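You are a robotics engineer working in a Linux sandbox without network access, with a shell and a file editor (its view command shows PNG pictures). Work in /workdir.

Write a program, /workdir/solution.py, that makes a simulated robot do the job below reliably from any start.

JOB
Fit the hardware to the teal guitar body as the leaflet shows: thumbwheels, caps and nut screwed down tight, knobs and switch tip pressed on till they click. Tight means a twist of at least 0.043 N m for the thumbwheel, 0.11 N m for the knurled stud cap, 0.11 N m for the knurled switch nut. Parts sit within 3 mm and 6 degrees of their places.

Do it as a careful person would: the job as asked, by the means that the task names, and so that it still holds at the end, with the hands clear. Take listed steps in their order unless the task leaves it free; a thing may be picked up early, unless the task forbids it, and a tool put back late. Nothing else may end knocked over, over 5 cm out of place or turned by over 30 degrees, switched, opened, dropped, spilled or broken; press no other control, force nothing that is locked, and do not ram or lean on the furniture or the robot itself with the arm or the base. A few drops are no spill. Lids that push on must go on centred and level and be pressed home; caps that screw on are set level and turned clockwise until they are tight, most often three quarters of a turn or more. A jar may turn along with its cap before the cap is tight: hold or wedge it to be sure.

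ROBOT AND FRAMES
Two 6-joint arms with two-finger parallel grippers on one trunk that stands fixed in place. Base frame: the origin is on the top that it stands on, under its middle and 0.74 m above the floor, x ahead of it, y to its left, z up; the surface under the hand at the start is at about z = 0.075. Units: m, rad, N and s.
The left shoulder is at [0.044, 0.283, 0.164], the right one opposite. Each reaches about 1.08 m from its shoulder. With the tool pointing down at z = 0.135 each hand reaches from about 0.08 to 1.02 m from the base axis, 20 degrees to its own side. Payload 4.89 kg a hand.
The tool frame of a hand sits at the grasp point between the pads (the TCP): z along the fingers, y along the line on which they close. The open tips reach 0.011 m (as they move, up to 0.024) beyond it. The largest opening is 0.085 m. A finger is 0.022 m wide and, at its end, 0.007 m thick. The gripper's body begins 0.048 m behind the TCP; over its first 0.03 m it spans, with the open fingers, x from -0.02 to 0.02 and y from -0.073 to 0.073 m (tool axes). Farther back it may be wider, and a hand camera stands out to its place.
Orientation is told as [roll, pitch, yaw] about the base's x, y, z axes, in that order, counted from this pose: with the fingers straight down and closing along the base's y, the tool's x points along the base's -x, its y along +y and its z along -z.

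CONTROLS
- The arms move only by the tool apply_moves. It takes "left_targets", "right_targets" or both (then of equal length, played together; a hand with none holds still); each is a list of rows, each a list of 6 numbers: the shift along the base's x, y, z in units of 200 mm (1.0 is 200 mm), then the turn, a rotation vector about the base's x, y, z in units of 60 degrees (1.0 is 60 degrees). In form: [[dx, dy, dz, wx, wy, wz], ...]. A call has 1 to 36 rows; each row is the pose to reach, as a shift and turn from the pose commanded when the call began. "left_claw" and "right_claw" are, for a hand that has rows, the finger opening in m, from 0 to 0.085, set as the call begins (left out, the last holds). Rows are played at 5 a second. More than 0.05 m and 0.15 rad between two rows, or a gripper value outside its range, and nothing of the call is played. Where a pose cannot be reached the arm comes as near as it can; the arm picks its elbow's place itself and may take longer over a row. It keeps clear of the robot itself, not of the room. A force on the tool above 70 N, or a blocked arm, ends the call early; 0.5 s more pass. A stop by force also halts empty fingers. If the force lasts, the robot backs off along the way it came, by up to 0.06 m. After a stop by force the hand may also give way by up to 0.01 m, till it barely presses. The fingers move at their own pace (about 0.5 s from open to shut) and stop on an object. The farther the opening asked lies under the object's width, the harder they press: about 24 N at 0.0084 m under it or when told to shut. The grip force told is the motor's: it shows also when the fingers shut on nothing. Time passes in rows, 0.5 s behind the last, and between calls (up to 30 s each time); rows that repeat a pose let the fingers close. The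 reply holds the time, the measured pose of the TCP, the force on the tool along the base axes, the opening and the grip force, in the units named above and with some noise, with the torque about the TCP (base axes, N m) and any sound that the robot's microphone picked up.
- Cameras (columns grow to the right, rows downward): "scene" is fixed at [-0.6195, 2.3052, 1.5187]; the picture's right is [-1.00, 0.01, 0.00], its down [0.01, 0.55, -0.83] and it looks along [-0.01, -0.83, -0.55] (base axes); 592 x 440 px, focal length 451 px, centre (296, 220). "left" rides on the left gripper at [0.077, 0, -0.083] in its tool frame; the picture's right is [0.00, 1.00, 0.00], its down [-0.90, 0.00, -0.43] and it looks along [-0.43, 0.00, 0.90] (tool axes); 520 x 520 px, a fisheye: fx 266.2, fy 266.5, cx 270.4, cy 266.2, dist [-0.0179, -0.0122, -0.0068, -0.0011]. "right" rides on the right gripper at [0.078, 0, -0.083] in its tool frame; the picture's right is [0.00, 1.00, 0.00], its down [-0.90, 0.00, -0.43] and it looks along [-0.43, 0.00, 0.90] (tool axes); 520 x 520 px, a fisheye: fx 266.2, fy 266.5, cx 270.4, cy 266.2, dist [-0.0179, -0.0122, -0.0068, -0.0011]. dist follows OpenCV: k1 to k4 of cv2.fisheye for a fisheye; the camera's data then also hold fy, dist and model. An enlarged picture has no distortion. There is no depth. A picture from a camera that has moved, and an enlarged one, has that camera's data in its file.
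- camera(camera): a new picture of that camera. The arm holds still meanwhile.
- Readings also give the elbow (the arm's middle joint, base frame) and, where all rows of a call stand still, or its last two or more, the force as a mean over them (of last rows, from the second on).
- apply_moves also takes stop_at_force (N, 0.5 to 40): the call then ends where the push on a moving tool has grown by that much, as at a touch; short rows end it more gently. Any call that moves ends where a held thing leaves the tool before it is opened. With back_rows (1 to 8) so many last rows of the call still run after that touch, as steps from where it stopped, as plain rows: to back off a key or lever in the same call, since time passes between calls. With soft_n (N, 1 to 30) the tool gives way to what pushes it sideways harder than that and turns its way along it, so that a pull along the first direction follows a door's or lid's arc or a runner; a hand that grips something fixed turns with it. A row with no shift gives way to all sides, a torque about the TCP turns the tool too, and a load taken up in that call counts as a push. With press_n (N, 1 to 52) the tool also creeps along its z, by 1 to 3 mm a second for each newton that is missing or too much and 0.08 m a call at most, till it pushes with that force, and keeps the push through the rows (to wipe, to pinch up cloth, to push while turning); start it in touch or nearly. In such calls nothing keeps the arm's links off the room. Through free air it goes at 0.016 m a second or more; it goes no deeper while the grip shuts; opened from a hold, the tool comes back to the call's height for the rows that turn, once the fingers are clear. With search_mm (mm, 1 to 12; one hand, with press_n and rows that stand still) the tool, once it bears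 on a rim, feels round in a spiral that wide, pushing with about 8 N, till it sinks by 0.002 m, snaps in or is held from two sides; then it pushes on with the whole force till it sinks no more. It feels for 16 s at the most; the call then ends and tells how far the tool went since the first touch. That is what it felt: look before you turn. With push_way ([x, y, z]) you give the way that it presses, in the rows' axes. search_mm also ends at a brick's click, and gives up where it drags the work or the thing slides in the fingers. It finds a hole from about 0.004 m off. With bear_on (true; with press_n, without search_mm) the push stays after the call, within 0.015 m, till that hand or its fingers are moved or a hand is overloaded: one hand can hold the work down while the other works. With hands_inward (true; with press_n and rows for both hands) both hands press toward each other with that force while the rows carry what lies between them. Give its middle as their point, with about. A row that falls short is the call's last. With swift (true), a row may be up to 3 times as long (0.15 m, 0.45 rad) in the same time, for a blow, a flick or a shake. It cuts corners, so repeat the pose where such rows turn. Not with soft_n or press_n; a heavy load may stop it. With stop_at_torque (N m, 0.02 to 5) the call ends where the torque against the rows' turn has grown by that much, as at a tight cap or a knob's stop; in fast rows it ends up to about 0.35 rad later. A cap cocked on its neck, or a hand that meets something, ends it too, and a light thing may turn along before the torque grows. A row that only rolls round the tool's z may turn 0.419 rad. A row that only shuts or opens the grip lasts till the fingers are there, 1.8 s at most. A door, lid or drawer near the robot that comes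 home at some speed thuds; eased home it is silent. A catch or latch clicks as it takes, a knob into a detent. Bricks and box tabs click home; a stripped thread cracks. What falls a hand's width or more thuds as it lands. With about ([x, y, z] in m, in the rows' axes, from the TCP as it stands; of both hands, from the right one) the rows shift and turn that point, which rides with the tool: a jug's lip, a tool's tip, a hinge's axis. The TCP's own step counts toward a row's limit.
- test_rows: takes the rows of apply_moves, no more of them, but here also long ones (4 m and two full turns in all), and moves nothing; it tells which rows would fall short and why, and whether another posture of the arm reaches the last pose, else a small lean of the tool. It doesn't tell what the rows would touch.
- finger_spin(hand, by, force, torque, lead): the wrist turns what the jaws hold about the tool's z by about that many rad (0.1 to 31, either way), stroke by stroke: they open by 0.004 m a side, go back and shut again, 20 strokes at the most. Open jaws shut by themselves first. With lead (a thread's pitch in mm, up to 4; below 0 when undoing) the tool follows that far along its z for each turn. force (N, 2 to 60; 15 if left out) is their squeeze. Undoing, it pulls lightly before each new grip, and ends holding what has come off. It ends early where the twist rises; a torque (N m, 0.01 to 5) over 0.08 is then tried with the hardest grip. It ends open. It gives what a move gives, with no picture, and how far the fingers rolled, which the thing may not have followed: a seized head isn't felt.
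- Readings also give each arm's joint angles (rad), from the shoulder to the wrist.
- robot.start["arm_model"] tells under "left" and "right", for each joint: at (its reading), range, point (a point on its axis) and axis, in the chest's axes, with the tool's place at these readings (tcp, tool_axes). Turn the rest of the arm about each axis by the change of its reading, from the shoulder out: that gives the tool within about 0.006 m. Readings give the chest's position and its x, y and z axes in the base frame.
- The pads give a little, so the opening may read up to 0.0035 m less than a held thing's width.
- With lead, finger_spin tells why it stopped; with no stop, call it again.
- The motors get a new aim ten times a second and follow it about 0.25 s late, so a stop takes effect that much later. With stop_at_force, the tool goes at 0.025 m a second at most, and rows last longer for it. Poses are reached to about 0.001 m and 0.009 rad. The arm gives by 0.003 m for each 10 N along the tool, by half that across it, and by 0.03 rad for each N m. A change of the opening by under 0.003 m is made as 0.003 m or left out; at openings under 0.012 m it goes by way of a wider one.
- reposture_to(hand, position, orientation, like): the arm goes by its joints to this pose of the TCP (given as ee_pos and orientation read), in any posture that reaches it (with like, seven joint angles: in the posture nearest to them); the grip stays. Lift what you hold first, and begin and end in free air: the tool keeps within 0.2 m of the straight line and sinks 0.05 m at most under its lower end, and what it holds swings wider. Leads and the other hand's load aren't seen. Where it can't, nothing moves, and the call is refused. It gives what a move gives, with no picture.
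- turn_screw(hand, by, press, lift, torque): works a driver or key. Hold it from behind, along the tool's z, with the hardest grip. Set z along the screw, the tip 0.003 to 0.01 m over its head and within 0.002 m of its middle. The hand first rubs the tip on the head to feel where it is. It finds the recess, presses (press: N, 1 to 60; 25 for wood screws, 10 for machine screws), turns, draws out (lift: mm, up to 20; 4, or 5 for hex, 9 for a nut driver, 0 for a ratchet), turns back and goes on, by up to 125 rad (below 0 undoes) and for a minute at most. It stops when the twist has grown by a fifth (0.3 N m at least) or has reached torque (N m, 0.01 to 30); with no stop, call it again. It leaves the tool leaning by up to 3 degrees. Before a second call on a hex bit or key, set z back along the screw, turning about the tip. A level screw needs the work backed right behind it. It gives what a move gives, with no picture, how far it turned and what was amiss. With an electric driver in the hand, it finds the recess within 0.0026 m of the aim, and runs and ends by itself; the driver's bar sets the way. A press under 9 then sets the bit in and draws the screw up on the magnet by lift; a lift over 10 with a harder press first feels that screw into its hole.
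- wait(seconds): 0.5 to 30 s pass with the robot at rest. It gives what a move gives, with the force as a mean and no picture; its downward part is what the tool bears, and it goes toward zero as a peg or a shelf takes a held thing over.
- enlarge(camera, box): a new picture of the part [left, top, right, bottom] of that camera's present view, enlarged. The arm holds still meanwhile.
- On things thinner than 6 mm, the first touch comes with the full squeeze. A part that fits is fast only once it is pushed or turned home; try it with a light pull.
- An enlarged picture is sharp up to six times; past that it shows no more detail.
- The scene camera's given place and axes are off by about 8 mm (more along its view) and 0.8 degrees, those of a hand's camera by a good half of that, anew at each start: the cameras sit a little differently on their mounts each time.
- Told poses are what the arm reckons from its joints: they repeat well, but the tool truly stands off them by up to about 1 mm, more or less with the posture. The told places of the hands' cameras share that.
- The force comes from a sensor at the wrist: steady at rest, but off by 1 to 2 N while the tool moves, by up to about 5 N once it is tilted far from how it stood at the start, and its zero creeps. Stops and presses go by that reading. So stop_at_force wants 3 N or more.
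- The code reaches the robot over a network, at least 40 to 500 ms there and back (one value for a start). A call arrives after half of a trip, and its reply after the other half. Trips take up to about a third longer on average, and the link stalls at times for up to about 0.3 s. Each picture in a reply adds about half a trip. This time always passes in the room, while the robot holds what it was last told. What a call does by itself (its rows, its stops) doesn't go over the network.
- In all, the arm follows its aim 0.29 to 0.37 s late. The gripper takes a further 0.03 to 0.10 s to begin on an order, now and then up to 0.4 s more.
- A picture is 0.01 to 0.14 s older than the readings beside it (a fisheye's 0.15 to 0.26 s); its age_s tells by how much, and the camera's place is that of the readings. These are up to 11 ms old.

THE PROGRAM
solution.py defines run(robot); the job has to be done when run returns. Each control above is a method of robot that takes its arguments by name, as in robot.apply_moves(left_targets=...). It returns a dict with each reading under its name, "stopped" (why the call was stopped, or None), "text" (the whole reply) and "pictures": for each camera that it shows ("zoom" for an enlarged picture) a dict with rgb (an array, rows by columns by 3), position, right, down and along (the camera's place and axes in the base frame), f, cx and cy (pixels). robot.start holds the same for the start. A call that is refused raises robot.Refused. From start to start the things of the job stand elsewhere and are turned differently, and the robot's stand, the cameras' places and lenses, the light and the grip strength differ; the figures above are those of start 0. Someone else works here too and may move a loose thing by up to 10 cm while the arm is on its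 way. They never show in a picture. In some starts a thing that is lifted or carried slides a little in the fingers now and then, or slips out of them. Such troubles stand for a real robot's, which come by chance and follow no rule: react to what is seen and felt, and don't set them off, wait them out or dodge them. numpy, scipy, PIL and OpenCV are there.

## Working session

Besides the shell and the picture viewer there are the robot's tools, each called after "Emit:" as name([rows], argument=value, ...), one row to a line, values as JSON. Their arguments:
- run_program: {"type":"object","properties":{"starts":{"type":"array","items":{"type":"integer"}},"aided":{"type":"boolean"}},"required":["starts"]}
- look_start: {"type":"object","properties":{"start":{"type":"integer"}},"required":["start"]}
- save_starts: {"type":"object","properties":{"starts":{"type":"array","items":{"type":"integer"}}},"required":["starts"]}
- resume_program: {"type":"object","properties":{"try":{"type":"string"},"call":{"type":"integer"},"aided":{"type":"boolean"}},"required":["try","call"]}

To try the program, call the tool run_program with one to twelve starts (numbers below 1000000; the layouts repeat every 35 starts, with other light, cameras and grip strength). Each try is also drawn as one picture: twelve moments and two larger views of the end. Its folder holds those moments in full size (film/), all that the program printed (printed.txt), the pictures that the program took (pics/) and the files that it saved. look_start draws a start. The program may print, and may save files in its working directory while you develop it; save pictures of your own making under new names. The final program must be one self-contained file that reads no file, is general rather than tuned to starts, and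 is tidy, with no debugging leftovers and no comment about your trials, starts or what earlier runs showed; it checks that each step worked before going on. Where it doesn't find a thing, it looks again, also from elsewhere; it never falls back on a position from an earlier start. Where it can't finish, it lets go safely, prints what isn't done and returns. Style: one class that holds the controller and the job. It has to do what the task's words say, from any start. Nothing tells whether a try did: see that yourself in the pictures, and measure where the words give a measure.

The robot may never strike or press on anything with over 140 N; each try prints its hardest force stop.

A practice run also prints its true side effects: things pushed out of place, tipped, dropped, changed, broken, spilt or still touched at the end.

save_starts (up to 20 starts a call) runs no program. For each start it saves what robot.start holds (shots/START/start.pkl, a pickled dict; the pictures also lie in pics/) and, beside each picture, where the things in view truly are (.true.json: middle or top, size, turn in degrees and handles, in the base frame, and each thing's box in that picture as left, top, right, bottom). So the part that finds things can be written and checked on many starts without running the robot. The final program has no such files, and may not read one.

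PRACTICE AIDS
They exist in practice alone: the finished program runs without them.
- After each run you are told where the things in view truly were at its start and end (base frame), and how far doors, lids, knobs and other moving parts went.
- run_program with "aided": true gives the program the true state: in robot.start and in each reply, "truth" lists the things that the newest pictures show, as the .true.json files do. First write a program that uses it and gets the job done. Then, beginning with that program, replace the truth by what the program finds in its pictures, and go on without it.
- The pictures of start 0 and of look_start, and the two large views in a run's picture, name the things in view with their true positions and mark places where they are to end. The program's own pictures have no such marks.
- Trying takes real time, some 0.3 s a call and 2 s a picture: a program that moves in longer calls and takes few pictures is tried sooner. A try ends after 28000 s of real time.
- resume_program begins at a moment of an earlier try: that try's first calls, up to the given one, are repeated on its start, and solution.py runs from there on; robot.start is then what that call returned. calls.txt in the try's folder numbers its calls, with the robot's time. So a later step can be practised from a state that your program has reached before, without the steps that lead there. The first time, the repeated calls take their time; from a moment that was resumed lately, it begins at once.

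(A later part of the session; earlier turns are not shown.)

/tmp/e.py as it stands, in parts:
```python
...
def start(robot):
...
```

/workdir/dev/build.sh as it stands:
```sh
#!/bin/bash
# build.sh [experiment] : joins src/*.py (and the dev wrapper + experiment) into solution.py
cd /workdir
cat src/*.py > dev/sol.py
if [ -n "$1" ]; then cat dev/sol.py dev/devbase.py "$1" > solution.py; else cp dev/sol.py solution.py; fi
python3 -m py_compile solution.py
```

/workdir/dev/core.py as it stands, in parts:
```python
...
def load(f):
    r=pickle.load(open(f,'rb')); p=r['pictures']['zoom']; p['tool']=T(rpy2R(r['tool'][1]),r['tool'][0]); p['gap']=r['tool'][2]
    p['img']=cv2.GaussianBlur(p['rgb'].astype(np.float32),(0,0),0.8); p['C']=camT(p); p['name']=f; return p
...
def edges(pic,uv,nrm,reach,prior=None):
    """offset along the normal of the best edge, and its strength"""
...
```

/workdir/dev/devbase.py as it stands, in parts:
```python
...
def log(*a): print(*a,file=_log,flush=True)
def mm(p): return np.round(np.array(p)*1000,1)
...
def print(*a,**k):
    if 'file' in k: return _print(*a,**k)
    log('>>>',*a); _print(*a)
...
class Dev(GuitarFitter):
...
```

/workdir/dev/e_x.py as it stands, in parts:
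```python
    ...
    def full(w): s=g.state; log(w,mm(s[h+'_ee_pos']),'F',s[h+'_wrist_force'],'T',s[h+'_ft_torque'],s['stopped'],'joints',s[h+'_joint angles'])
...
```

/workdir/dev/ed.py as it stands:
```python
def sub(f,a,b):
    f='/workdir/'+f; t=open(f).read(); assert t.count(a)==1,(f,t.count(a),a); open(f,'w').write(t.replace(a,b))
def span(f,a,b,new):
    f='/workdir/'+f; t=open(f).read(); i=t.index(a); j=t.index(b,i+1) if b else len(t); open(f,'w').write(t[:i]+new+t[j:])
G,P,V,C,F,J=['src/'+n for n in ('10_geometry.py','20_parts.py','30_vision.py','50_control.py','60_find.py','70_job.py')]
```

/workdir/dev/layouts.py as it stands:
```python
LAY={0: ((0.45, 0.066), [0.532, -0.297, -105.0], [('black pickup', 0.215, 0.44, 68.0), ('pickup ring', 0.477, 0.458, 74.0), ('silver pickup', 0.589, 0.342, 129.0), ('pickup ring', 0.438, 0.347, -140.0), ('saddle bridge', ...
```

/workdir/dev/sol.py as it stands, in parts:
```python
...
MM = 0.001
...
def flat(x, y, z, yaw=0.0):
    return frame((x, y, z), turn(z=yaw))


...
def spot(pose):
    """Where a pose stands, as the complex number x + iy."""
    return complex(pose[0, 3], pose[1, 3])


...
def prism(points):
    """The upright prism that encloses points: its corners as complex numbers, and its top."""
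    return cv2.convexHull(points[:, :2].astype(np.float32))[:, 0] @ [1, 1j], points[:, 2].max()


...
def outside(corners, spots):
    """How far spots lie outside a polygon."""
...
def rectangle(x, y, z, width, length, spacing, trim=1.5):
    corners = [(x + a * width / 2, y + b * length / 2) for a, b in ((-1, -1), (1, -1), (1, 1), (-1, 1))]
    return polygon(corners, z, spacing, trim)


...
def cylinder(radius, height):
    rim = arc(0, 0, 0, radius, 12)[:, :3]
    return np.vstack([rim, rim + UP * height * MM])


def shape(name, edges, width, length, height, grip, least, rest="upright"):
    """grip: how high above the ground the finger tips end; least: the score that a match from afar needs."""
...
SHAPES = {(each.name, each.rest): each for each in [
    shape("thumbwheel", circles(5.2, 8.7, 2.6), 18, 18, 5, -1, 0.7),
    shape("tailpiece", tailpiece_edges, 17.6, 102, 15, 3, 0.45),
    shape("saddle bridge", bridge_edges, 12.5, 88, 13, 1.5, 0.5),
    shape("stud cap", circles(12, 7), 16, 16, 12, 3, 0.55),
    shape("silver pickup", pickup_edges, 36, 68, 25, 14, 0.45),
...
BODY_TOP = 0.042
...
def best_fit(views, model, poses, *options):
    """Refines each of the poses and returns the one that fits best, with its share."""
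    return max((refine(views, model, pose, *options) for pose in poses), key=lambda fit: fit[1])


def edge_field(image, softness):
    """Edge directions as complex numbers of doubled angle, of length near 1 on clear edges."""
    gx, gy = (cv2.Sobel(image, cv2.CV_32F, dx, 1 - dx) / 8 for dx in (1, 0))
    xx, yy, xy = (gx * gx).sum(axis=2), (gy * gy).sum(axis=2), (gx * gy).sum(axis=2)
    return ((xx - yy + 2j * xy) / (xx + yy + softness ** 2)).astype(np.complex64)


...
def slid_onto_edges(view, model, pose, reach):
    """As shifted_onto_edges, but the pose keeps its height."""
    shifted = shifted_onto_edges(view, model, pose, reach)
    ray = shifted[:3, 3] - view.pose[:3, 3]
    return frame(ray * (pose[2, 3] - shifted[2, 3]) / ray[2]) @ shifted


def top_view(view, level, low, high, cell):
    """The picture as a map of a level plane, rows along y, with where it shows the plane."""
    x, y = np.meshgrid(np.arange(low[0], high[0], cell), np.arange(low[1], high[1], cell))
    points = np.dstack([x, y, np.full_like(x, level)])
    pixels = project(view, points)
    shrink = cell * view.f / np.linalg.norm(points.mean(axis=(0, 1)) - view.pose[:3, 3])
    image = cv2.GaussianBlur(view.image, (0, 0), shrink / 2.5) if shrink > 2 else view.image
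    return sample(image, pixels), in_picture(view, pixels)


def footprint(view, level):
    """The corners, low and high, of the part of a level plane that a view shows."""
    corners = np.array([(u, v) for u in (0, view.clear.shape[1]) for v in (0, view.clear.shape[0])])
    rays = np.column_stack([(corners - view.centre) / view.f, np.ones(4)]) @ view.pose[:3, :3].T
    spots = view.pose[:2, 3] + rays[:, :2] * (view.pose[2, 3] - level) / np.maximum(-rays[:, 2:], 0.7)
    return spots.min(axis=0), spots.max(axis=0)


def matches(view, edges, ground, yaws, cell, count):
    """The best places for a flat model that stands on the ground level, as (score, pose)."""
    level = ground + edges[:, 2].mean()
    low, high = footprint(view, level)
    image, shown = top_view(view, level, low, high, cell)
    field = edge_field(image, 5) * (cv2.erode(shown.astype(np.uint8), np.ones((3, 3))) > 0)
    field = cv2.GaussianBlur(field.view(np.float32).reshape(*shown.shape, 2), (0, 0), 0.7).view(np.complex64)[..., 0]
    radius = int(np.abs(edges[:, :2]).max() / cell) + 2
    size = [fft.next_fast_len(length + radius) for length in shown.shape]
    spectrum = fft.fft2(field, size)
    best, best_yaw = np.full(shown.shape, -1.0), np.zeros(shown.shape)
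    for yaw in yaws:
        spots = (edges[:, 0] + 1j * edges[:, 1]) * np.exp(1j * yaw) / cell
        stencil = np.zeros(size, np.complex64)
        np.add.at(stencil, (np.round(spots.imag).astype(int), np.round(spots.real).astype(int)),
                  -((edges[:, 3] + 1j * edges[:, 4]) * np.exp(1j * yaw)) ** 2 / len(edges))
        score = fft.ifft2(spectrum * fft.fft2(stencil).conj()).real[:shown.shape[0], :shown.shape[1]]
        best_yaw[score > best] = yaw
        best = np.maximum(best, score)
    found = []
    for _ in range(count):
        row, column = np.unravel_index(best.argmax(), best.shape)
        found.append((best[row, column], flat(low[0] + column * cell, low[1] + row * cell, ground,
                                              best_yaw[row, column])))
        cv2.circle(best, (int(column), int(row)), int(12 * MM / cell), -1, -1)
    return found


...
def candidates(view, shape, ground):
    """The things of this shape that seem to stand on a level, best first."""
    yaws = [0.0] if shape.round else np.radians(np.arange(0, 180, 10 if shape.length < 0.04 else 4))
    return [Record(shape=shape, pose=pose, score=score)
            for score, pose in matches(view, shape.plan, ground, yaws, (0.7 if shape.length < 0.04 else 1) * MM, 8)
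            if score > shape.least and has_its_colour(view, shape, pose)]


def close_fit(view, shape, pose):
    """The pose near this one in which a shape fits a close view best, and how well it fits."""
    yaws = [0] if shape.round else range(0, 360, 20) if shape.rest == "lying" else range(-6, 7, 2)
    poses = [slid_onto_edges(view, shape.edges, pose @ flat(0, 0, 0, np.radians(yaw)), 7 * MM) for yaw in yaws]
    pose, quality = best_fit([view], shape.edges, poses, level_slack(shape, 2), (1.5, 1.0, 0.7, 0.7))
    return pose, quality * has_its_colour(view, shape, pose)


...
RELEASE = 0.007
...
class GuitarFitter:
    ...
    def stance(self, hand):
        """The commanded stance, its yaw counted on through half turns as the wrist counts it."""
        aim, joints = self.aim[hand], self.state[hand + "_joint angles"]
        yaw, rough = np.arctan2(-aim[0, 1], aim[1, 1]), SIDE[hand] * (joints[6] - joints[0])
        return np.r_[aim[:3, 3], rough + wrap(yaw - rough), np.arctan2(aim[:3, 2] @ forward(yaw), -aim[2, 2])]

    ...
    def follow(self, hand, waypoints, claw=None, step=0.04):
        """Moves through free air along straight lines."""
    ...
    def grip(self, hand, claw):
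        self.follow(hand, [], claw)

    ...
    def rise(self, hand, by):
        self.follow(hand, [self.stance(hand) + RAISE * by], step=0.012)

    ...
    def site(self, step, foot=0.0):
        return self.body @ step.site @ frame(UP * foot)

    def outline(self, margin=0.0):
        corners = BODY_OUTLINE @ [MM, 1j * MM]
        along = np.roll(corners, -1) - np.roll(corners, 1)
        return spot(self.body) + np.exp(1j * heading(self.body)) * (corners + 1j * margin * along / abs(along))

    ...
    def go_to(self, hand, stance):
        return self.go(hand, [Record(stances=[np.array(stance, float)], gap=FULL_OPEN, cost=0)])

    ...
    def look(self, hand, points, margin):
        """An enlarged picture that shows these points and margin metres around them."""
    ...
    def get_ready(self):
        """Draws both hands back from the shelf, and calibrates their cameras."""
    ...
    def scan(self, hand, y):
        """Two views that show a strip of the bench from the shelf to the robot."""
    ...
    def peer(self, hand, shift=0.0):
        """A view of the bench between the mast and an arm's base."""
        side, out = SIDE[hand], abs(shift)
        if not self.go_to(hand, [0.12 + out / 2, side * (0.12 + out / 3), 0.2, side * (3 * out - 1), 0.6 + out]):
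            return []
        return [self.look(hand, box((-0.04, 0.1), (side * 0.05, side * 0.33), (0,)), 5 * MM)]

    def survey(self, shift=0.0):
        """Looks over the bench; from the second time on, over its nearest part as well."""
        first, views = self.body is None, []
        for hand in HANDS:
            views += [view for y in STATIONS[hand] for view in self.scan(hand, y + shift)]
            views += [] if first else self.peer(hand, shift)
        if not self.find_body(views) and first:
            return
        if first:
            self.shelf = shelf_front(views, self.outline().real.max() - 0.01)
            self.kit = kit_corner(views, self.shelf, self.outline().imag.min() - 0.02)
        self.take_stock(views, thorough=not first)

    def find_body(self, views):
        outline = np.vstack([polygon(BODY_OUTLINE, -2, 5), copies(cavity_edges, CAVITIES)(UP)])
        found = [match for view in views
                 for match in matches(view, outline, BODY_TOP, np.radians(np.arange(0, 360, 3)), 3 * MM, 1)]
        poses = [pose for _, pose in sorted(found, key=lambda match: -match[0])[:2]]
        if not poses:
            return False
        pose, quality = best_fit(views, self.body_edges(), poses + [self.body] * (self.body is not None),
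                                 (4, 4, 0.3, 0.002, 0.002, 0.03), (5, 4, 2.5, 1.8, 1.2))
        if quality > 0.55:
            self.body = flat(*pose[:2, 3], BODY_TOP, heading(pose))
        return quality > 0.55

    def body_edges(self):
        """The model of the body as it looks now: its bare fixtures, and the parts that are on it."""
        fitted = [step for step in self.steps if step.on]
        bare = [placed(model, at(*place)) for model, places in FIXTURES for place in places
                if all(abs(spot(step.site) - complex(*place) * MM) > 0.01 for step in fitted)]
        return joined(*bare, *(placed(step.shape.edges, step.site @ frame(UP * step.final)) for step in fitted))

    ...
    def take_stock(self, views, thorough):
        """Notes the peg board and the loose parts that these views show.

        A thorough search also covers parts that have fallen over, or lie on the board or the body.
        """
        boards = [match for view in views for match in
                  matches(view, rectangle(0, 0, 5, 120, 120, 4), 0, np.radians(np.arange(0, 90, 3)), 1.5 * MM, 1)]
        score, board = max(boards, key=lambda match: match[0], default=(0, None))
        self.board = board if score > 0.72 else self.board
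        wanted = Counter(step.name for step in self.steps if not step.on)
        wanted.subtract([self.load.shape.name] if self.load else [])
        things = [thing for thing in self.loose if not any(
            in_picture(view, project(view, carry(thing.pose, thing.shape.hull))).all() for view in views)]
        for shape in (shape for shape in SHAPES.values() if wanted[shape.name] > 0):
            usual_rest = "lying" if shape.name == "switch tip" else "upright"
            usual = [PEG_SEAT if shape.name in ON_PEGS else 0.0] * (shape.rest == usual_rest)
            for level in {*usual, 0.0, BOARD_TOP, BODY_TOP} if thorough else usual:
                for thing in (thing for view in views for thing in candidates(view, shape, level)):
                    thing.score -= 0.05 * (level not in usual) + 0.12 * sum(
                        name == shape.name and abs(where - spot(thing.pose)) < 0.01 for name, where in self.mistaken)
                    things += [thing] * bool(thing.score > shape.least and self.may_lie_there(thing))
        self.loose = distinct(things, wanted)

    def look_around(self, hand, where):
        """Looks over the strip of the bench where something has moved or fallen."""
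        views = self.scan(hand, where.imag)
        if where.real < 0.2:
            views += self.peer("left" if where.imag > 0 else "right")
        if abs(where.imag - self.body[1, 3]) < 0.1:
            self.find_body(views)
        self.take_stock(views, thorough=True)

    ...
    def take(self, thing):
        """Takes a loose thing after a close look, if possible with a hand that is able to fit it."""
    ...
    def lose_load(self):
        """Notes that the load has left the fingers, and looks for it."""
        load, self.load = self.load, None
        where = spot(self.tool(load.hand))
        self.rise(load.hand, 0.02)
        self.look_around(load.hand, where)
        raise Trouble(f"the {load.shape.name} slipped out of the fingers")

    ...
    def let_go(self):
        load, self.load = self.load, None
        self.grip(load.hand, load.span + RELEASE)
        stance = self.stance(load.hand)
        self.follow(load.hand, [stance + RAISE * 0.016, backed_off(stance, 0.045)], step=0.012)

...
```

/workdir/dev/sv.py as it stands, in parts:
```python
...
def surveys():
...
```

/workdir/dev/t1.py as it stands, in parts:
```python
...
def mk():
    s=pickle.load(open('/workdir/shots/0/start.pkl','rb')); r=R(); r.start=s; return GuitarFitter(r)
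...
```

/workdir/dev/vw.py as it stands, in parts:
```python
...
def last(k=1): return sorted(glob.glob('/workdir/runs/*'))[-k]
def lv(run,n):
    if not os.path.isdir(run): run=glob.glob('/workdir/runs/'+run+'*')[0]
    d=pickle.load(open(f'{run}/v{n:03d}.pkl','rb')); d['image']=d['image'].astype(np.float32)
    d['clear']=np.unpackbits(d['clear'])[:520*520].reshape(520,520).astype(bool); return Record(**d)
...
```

```bash
cd /workdir/dev; python3 - <<'E'
from ed import *
span(V,'def matches(','    radius = int(np.abs','''def edge_map(views, level, cell):
    """The edge field of a level plane, pieced together from views, and the place of its first cell."""
    corners = np.array([footprint(view, level) for view in views])
    low, high, total, count = corners.min(axis=(0, 1)), corners.max(axis=(0, 1)), 0, 0
    for view in views:
        image, shown = top_view(view, level, low, high, cell)
        shown = cv2.erode(shown.astype(np.float32), None)
        total, count = total + edge_field(image, 5) * shown, count + shown
    field = total / np.maximum(count, 1)
    return cv2.GaussianBlur(field.real, (0, 0), 0.7) + 1j * cv2.GaussianBlur(field.imag, (0, 0), 0.7), low


def matches(views, edges, ground, yaws, cell, count):
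    """The best places for a flat model that stands on the ground level, as (score, pose)."""
    field, low = edge_map(views, ground + edges[:, 2].mean(), cell)
''')
sub(V,'for length in shown.shape]','for length in field.shape]')
sub(V,'np.full(shown.shape, -1.0), np.zeros(shown.shape)','np.full(field.shape, -1.0), np.zeros(field.shape)')
sub(V,'[:shown.shape[0], :shown.shape[1]]','[:field.shape[0], :field.shape[1]]')
sub(V,'shrink = cell * view.f / np.linalg.norm(points.mean(axis=(0, 1)) - view.pose[:3, 3])','shrink = cell * view.f * view.pose[2, 2] / (level - view.pose[2, 3])')
sub(V,'in matches(view, shape.plan,','in matches([view], shape.plan,')
span(F,'        found = [match for view in views','        pose, quality = best_fit(views, self.body_edges()','''        poses = [pose for _, pose in matches(views, outline, BODY_TOP, np.radians(np.arange(0, 360, 3)), 3 * MM, 2)]
''')
span(F,'        boards = [match for view','        self.board = board if','''        (score, board), = matches(views, rectangle(0, 0, 5, 120, 120, 4), 0, np.radians(np.arange(0, 90, 3)), 1.5 * MM, 1)
''')
sub(V,'''    poses = [slid_onto_edges(view, shape.edges, pose @ flat(0, 0, 0, np.radians(yaw)), 7 * MM) for yaw in yaws]
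''','''    poses = [slid_onto_edges(view, shape.edges, pose @ flat(0, along, 0, np.radians(yaw)), 7 * MM)
             for yaw in yaws for along in ((0, -0.01, 0.01) if shape.edges is pickup_edges else (0,))]
''')
E
./build.sh; cat > t9.py <<'E'
from sv import *
import time
B=rectangle(0,0,5,120,120,4)
for name,s,V in surveys():
    if name[:3] in('014','017','019','020','022','023','025'): continue
    b=complex(*LAY[s][1][:2]) if LAY[s][1] else None
    t0=time.time(); r=matches(V[:10],B,0,np.radians(np.arange(0,90,3)),1.5*MM,30); t1=time.time()
    g=mk(); ok=g.find_body(V[:10])
    print(name,'%s%.2f'%('*' if abs(spot(r[0][1])-b)<.01 else '',r[0][0]),'false %.2f'%max([0]+[a for a,p in r if abs(spot(p)-b)>.02]),ok,g.body is not None and (g.body[:2,3]*1000).round(),'%.0f %.0f'%(t1-t0,time.time()-t1))
E
python3 t9.py; python3 - <<'E'
from t1 import *
v=lv('026_start18',80); s=SHAPES['silver pickup','upright']
p,q=close_fit(v,s,flat(.2367,.2185,0,np.radians(20))); print(p[:2,3]*1000,q)
E
```

```text
012_start1 *0.88 false 0.57 True [450.  66.] 1 1
012_start11 *0.95 false 0.60 True [399. 115.] 1 1
012_start14 *0.91 false 0.60 True [450.  66.] 1 1
012_start16 *0.93 false 0.54 True [450. 266.] 1 1
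012_start2 *0.92 false 0.63 True [450.  66.] 1 1
012_start3 *0.87 false 0.59 True [450.  66.] 1 1
012_start4 *0.90 false 0.60 True [449.  66.] 1 1
012_start5 *0.92 false 0.47 True [400.  16.] 1 1
012_start6 *0.89 false 0.57 True [400.  16.] 1 1
012_start7 *0.95 false 0.60 True [450.  66.] 1 1
012_start8 *0.92 false 0.50 True [400.  16.] 1 1
012_start9 *0.94 false 0.61 True [450.  66.] 1 1
018_start1 *0.89 false 0.58 True [450.  66.] 1 1
018_start14 *0.93 false 0.58 True [451.  66.] 1 1
018_start4 *0.88 false 0.59 True [450.  66.] 1 1
018_start7 *0.94 false 0.57 True [450.  66.] 1 1
021_start15 *0.89 false 0.59 True [349. 116.] 1 1
021_start16 *0.92 false 0.52 True [450. 266.] 1 1
021_start5 *0.91 false 0.48 True [400.  16.] 1 1
021_start7 *0.93 false 0.58 True [450.  66.] 1 1
024_start10 *0.87 false 0.59 True [400.  16.] 1 0
024_start11 *0.93 false 0.62 True [399. 115.] 1 1
024_start6 *0.89 false 0.57 True [399.  16.] 1 1
024_start9 *0.94 false 0.61 True [450.  66.] 1 1
026_start12 *0.94 false 0.59 True [450.  66.] 1 1
026_start13 *0.91 false 0.48 True [350.  15.] 1 1
026_start17 *0.92 false 0.62 True [449.  65.] 1 1
026_start18 *0.93 false 0.56 True [450.  66.] 1 1
[240.19 208.99] 1.0
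```

```bash
cd /workdir/dev; python3 - <<'E'
from ed import *
sub(F,'''        views = self.scan(hand, where.imag)
        if where.real < 0.2:
            views += self.peer("left" if where.imag > 0 else "right")
''','''        views = self.scan(hand, where.imag)
        if where.real < 0.2:
            views += self.peer("left" if where.imag > 0 else "right")
        if not views:
            return
''')
sub(F,'''        if not self.find_body(views) and first:
''','''        if not views or not self.find_body(views) and first:
''')
sub(J,'''        self.rise(load.hand, 0.02)
''','''        self.grip(load.hand, load.span + RELEASE)
        self.rise(load.hand, 0.02)
''')
E
cat > e_drop.py <<'E'

def run(robot):
    g=Dev(robot); g.get_ready(); g.survey(); rng=np.random.default_rng(int(abs(robot.start['left_ee_pos'][1])*1e4))
    for k in (8,9,6,7,2,3):
        step=g.steps[k]; g.able=['left']
        for rep in range(3):
            try:
                things=[t for t in g.loose if t.shape.name==step.name and not hasattr(t,'used')]
                if not things: break
                g.take(things[0] if rep==0 else min(things,key=lambda t:abs(spot(t.pose)-w))); h=g.load.hand
                a,b=spot(g.load.origin),spot(g.site(step))
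                if outside(g.outline(),a)==0: a=spot(g.body)+.3j+rng.uniform(-.15,.1)
                P=a+(b-a)*np.linspace(0,1,100); d=outside(g.outline(),P); e=P[np.argmax(d==0)]
                w=e+(b-a)/abs(b-a)*rng.uniform(-.03,.015) if rng.random()<.5 else e+(b-e)*rng.random()
                s=g.stance(h); yaw=s[3]*rng.random()
                g.follow(h,[np.r_[s[:2],.115,s[3:]],np.array([w.real,w.imag,rng.choice([.1,.115]),yaw,s[4]])])
                span=g.load.span; g.load=None; g.grip(h,span+.004); g.state=g.robot.wait(seconds=1); g.rise(h,.02)
                n=Dev.count; g.look_around(h,w)
                T=[t for t in g.robot.last.get('truth',[]) if step.name in t['name']]
                t=min(T,key=lambda t:abs(complex(*t['centre'][:2])-w)) if T else None
                c=complex(*t['centre'][:2]) if t else w
                found=[x for x in g.loose if x.shape.name==step.name and abs(spot(x.pose)-c)<.015]
                g.go_to(h,[c.real,c.imag,.14,0,.2]); g.tag='drop '+step.name; g.look(h,[(c.real,c.imag,.03)],.07)
                log('DROP',step.name,'v%d-%d'%(n+1,Dev.count),'at',mm([w.real,w.imag]),'truth',t,'found',[(mm(x.pose[:3,3]),round(x.score,2)) for x in found])
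                flat_z=min(abs(t['centre'][2]-step.shape.height/2-l) for l in (0,.042)) if t else 1
                if not found or flat_z>.0015:
                    for x in found: x.used=1
                    g.loose=[x for x in g.loose if x not in found]
                    if t: g.extra=getattr(g,'extra',[])+[prism(cylinder(45,t['centre'][2]*1000+20)+(c.real,c.imag,0))]
                    break
                w=c
            except Trouble as e: log('trouble',e); g.load=None
_ob=Dev.obstacles
Dev.obstacles=lambda self,but=None: _ob(self,but)+getattr(self,'extra',[])
E
./build.sh dev/e_drop.py
```

```text
(no output)
```

Emit:
run_program(starts=[6,9,12,17], aided=true)

```text
start 6: the program ran to its end; ended at 651 s after 356 calls; force stops 0; side effects: none; picture: runs/027_start6/film.png
truly, at the start (base frame, m): black pickup middle [0.425, 0.354, 0.013], turned -117.0 degrees; pickup ring middle [0.417, 0.269, 0.004], turned -91.0 degrees; silver pickup middle [0.257, 0.404, 0.013], turned -103.0 degrees; pickup ring middle [0.319, 0.297, 0.004], turned -171.0 degrees; saddle bridge middle [0.199, 0.178, 0.007], turned -145.0 degrees; tailpiece middle [0.145, 0.05, 0.008], turned 120.0 degrees; round switch plate middle [0.484, -0.298, 0.018], turned -88.0 degrees; thumbwheel middle [0.544, -0.296, 0.02], turned -88.0 degrees; knurled stud cap middle [0.31, -0.254, 0.006], turned -37.0 degrees; thumbwheel middle [0.545, -0.356, 0.02], turned -88.0 degrees; knurled stud cap middle [0.284, -0.337, 0.006], turned -35.0 degrees; knurled switch nut middle [0.486, -0.358, 0.02], turned -88.0 degrees; switch tip middle [0.38, -0.281, 0.005], turned 35.0 degrees; gold control knob middle [0.21, -0.102, 0.008], turned 179.0 degrees; gold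 control knob middle [0.351, -0.365, 0.008], turned 34.0 degrees; black control knob middle [0.146, -0.168, 0.008], turned -20.0 degrees
truly, at the end (base frame, m): black pickup middle [0.364, 0.039, 0.063], turned -94.0 degrees; pickup ring middle [0.4, 0.035, 0.048], turned -83.0 degrees; silver pickup middle [0.329, 0.292, 0.013], turned 73.0 degrees; pickup ring middle [0.389, -0.035, 0.046], turned -98.0 degrees; saddle bridge middle [0.259, 0.144, 0.049], turned -97.0 degrees; tailpiece middle [0.231, 0.051, 0.008], turned -151.0 degrees; round switch plate middle [0.484, -0.298, 0.018], turned -88.0 degrees; thumbwheel middle [0.544, -0.296, 0.02], turned -88.0 degrees; knurled stud cap middle [0.31, -0.254, 0.006], turned -37.0 degrees; thumbwheel middle [0.545, -0.356, 0.02], turned -88.0 degrees; knurled stud cap middle [0.284, -0.337, 0.006], turned -35.0 degrees; knurled switch nut middle [0.486, -0.358, 0.02], turned -88.0 degrees; switch tip middle [0.38, -0.281, 0.005], turned 35.0 degrees; gold control knob middle [0.21, -0.102, 0.008], turned 179.0 degrees; gold control knob middle [0.351, -0.365, 0.008], turned 34.0 degrees; black control knob middle [0.146, -0.168, 0.008], turned -20.0 degrees

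start 9: the program ran to its end; ended at 579 s after 343 calls; force stops 0; side effects: none; picture: runs/027_start9/film.png
truly, at the start (base frame, m): black pickup middle [0.364, 0.478, 0.013], turned -83.0 degrees; pickup ring middle [0.229, 0.321, 0.004], turned -59.0 degrees; silver pickup middle [0.573, 0.348, 0.013], turned 64.0 degrees; pickup ring middle [0.383, 0.374, 0.004], turned -79.0 degrees; saddle bridge middle [0.409, 0.296, 0.007], turned 78.0 degrees; round switch plate middle [0.505, -0.283, 0.018], turned -82.0 degrees; thumbwheel middle [0.565, -0.274, 0.02], turned -82.0 degrees; knurled stud cap middle [0.377, -0.266, 0.006], turned -178.0 degrees; thumbwheel middle [0.573, -0.334, 0.02], turned -82.0 degrees; knurled switch nut middle [0.514, -0.342, 0.02], turned -82.0 degrees; switch tip middle [0.429, -0.188, 0.005], turned 111.0 degrees; black control knob middle [0.166, -0.132, 0.008], turned 16.0 degrees; black control knob middle [0.263, -0.349, 0.008], turned -147.0 degrees; guard rail middle [0.589, -0.46, 0.074], turned 0.0 degrees; guard rail middle [0.541, -0.46, 0.074], turned 0.0 degrees; peg board middle [0.539, -0.308, 0.011], turned -82.0 degrees
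truly, at the end (base frame, m): black pickup middle [0.391, 0.321, 0.023], turned -9.0 degrees; pickup ring middle [0.516, 0.272, 0.004], turned -114.0 degrees; silver pickup middle [0.46, 0.182, 0.062], turned 102.0 degrees; pickup ring middle [0.412, 0.359, 0.004], turned 89.0 degrees; saddle bridge middle [0.408, 0.299, 0.007], turned 76.0 degrees; tailpiece middle [0.271, 0.124, 0.009], turned -5.0 degrees; round switch plate middle [0.505, -0.283, 0.018], turned -82.0 degrees; thumbwheel middle [0.565, -0.274, 0.02], turned -82.0 degrees; knurled stud cap middle [0.377, -0.266, 0.006], turned -178.0 degrees; thumbwheel middle [0.573, -0.334, 0.02], turned -82.0 degrees; knurled stud cap middle [0.162, -0.255, 0.006], turned -138.0 degrees; knurled switch nut middle [0.514, -0.342, 0.02], turned -82.0 degrees; switch tip middle [0.429, -0.188, 0.005], turned 111.0 degrees; gold control knob middle [0.113, -0.215, 0.008], turned -14.0 degrees; gold control knob middle [0.172, -0.311, 0.008], turned -12.0 degrees; black control knob middle [0.166, -0.132, 0.008], turned 16.0 degrees

start 12: the program ran to its end; ended at 604 s after 346 calls; force stops 0; side effects: none; picture: runs/027_start12/film.png
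truly, at the start (base frame, m): black pickup middle [0.228, 0.274, 0.013], turned -5.0 degrees; pickup ring middle [0.444, 0.353, 0.004], turned 68.0 degrees; silver pickup middle [0.568, 0.333, 0.013], turned 83.0 degrees; pickup ring middle [0.269, 0.459, 0.004], turned 31.0 degrees; saddle bridge middle [0.488, 0.468, 0.007], turned 178.0 degrees; tailpiece middle [0.565, 0.486, 0.008], turned -104.0 degrees; round switch plate middle [0.516, -0.227, 0.018], turned -95.0 degrees; thumbwheel middle [0.576, -0.233, 0.02], turned -95.0 degrees; knurled stud cap middle [0.192, -0.052, 0.006], turned -93.0 degrees; thumbwheel middle [0.57, -0.292, 0.02], turned -95.0 degrees; knurled stud cap middle [0.403, -0.26, 0.006], turned 28.0 degrees; knurled switch nut middle [0.511, -0.287, 0.02], turned -95.0 degrees; switch tip middle [0.209, 0.106, 0.005], turned 139.0 degrees; gold control knob middle [0.146, -0.128, 0.008], turned -172.0 degrees; gold control knob middle [0.26, -0.204, 0.008], turned 43.0 degrees; black control knob middle [0.19, -0.258, 0.008], turned 74.0 degrees
truly, at the end (base frame, m): black pickup middle [0.256, 0.302, 0.013], turned 2.0 degrees; pickup ring middle [0.401, 0.315, 0.004], turned -59.0 degrees; silver pickup middle [0.516, 0.31, 0.018], turned -118.0 degrees; pickup ring middle [0.339, 0.279, 0.009], turned 110.0 degrees; saddle bridge middle [0.42, 0.142, 0.049], turned 86.0 degrees; tailpiece middle [0.476, 0.272, 0.012], turned -100.0 degrees; round switch plate middle [0.516, -0.227, 0.018], turned -95.0 degrees; thumbwheel middle [0.576, -0.233, 0.02], turned -95.0 degrees; knurled stud cap middle [0.192, -0.052, 0.006], turned -93.0 degrees; thumbwheel middle [0.57, -0.292, 0.02], turned -95.0 degrees; knurled stud cap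 middle [0.403, -0.26, 0.006], turned 28.0 degrees; knurled switch nut middle [0.511, -0.287, 0.02], turned -95.0 degrees; switch tip middle [0.209, 0.106, 0.005], turned 139.0 degrees; gold control knob middle [0.146, -0.128, 0.008], turned -172.0 degrees; gold control knob middle [0.26, -0.204, 0.008], turned 43.0 degrees; black control knob middle [0.19, -0.258, 0.008], turned 74.0 degrees

start 17: the program ran to its end; ended at 496 s after 313 calls; force stops 0; side effects: none; picture: runs/027_start17/film.png
truly, at the start (base frame, m): black pickup middle [0.554, 0.391, 0.013], turned 158.0 degrees; pickup ring middle [0.217, 0.173, 0.004], turned 62.0 degrees; silver pickup middle [0.536, 0.479, 0.013], turned 55.0 degrees; pickup ring middle [0.422, 0.412, 0.004], turned -2.0 degrees; saddle bridge middle [0.271, 0.32, 0.007], turned 101.0 degrees; tailpiece middle [0.208, 0.472, 0.008], turned 161.0 degrees; round switch plate middle [0.504, -0.247, 0.018], turned -71.0 degrees; thumbwheel middle [0.56, -0.227, 0.02], turned -71.0 degrees; knurled stud cap middle [0.276, -0.271, 0.006], turned 88.0 degrees; thumbwheel middle [0.58, -0.284, 0.02], turned -71.0 degrees; knurled stud cap middle [0.151, -0.082, 0.006], turned 14.0 degrees; knurled switch nut middle [0.523, -0.304, 0.02], turned -71.0 degrees; switch tip middle [0.254, 0.086, 0.005], turned -79.0 degrees; gold control knob middle [0.2, -0.337, 0.008], turned -155.0 degrees; gold control knob middle [0.384, -0.23, 0.008], turned 103.0 degrees; black control knob middle [0.381, -0.277, 0.008], turned -11.0 degrees
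truly, at the end (base frame, m): black pickup middle [0.527, 0.323, 0.018], turned -146.0 degrees; pickup ring middle [0.393, 0.093, 0.054], turned 77.0 degrees; silver pickup middle [0.471, 0.191, 0.059], turned 87.0 degrees; pickup ring middle [0.439, 0.231, 0.046], turned -90.0 degrees; saddle bridge middle [0.327, 0.278, 0.007], turned -58.0 degrees; tailpiece middle [0.433, 0.141, 0.05], turned -93.0 degrees; round switch plate middle [0.504, -0.247, 0.018], turned -71.0 degrees; thumbwheel middle [0.56, -0.227, 0.02], turned -71.0 degrees; knurled stud cap middle [0.276, -0.271, 0.006], turned 88.0 degrees; thumbwheel middle [0.58, -0.284, 0.02], turned -71.0 degrees; knurled stud cap middle [0.151, -0.082, 0.006], turned 14.0 degrees; knurled switch nut middle [0.523, -0.304, 0.02], turned -71.0 degrees; switch tip middle [0.254, 0.086, 0.005], turned -79.0 degrees; gold control knob middle [0.2, -0.337, 0.008], turned -155.0 degrees; gold control knob middle [0.384, -0.23, 0.008], turned 103.0 degrees; black control knob middle [0.381, -0.277, 0.008], turned -11.0 degrees
```

```bash
cd /workdir; wc -l src/*.py; ls runs | tail -20
```

```text
  261 src/10_geometry.py
  192 src/20_parts.py
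  268 src/30_vision.py
  321 src/50_control.py
  186 src/60_find.py
  334 src/70_job.py
 1562 total
021_start15
021_start16
021_start5
021_start7
022_start15
022_start5
023_start5
024_start10
024_start11
024_start6
024_start9
025_start9
026_start12
026_start13
026_start17
026_start18
027_start12
027_start17
027_start6
027_start9
```

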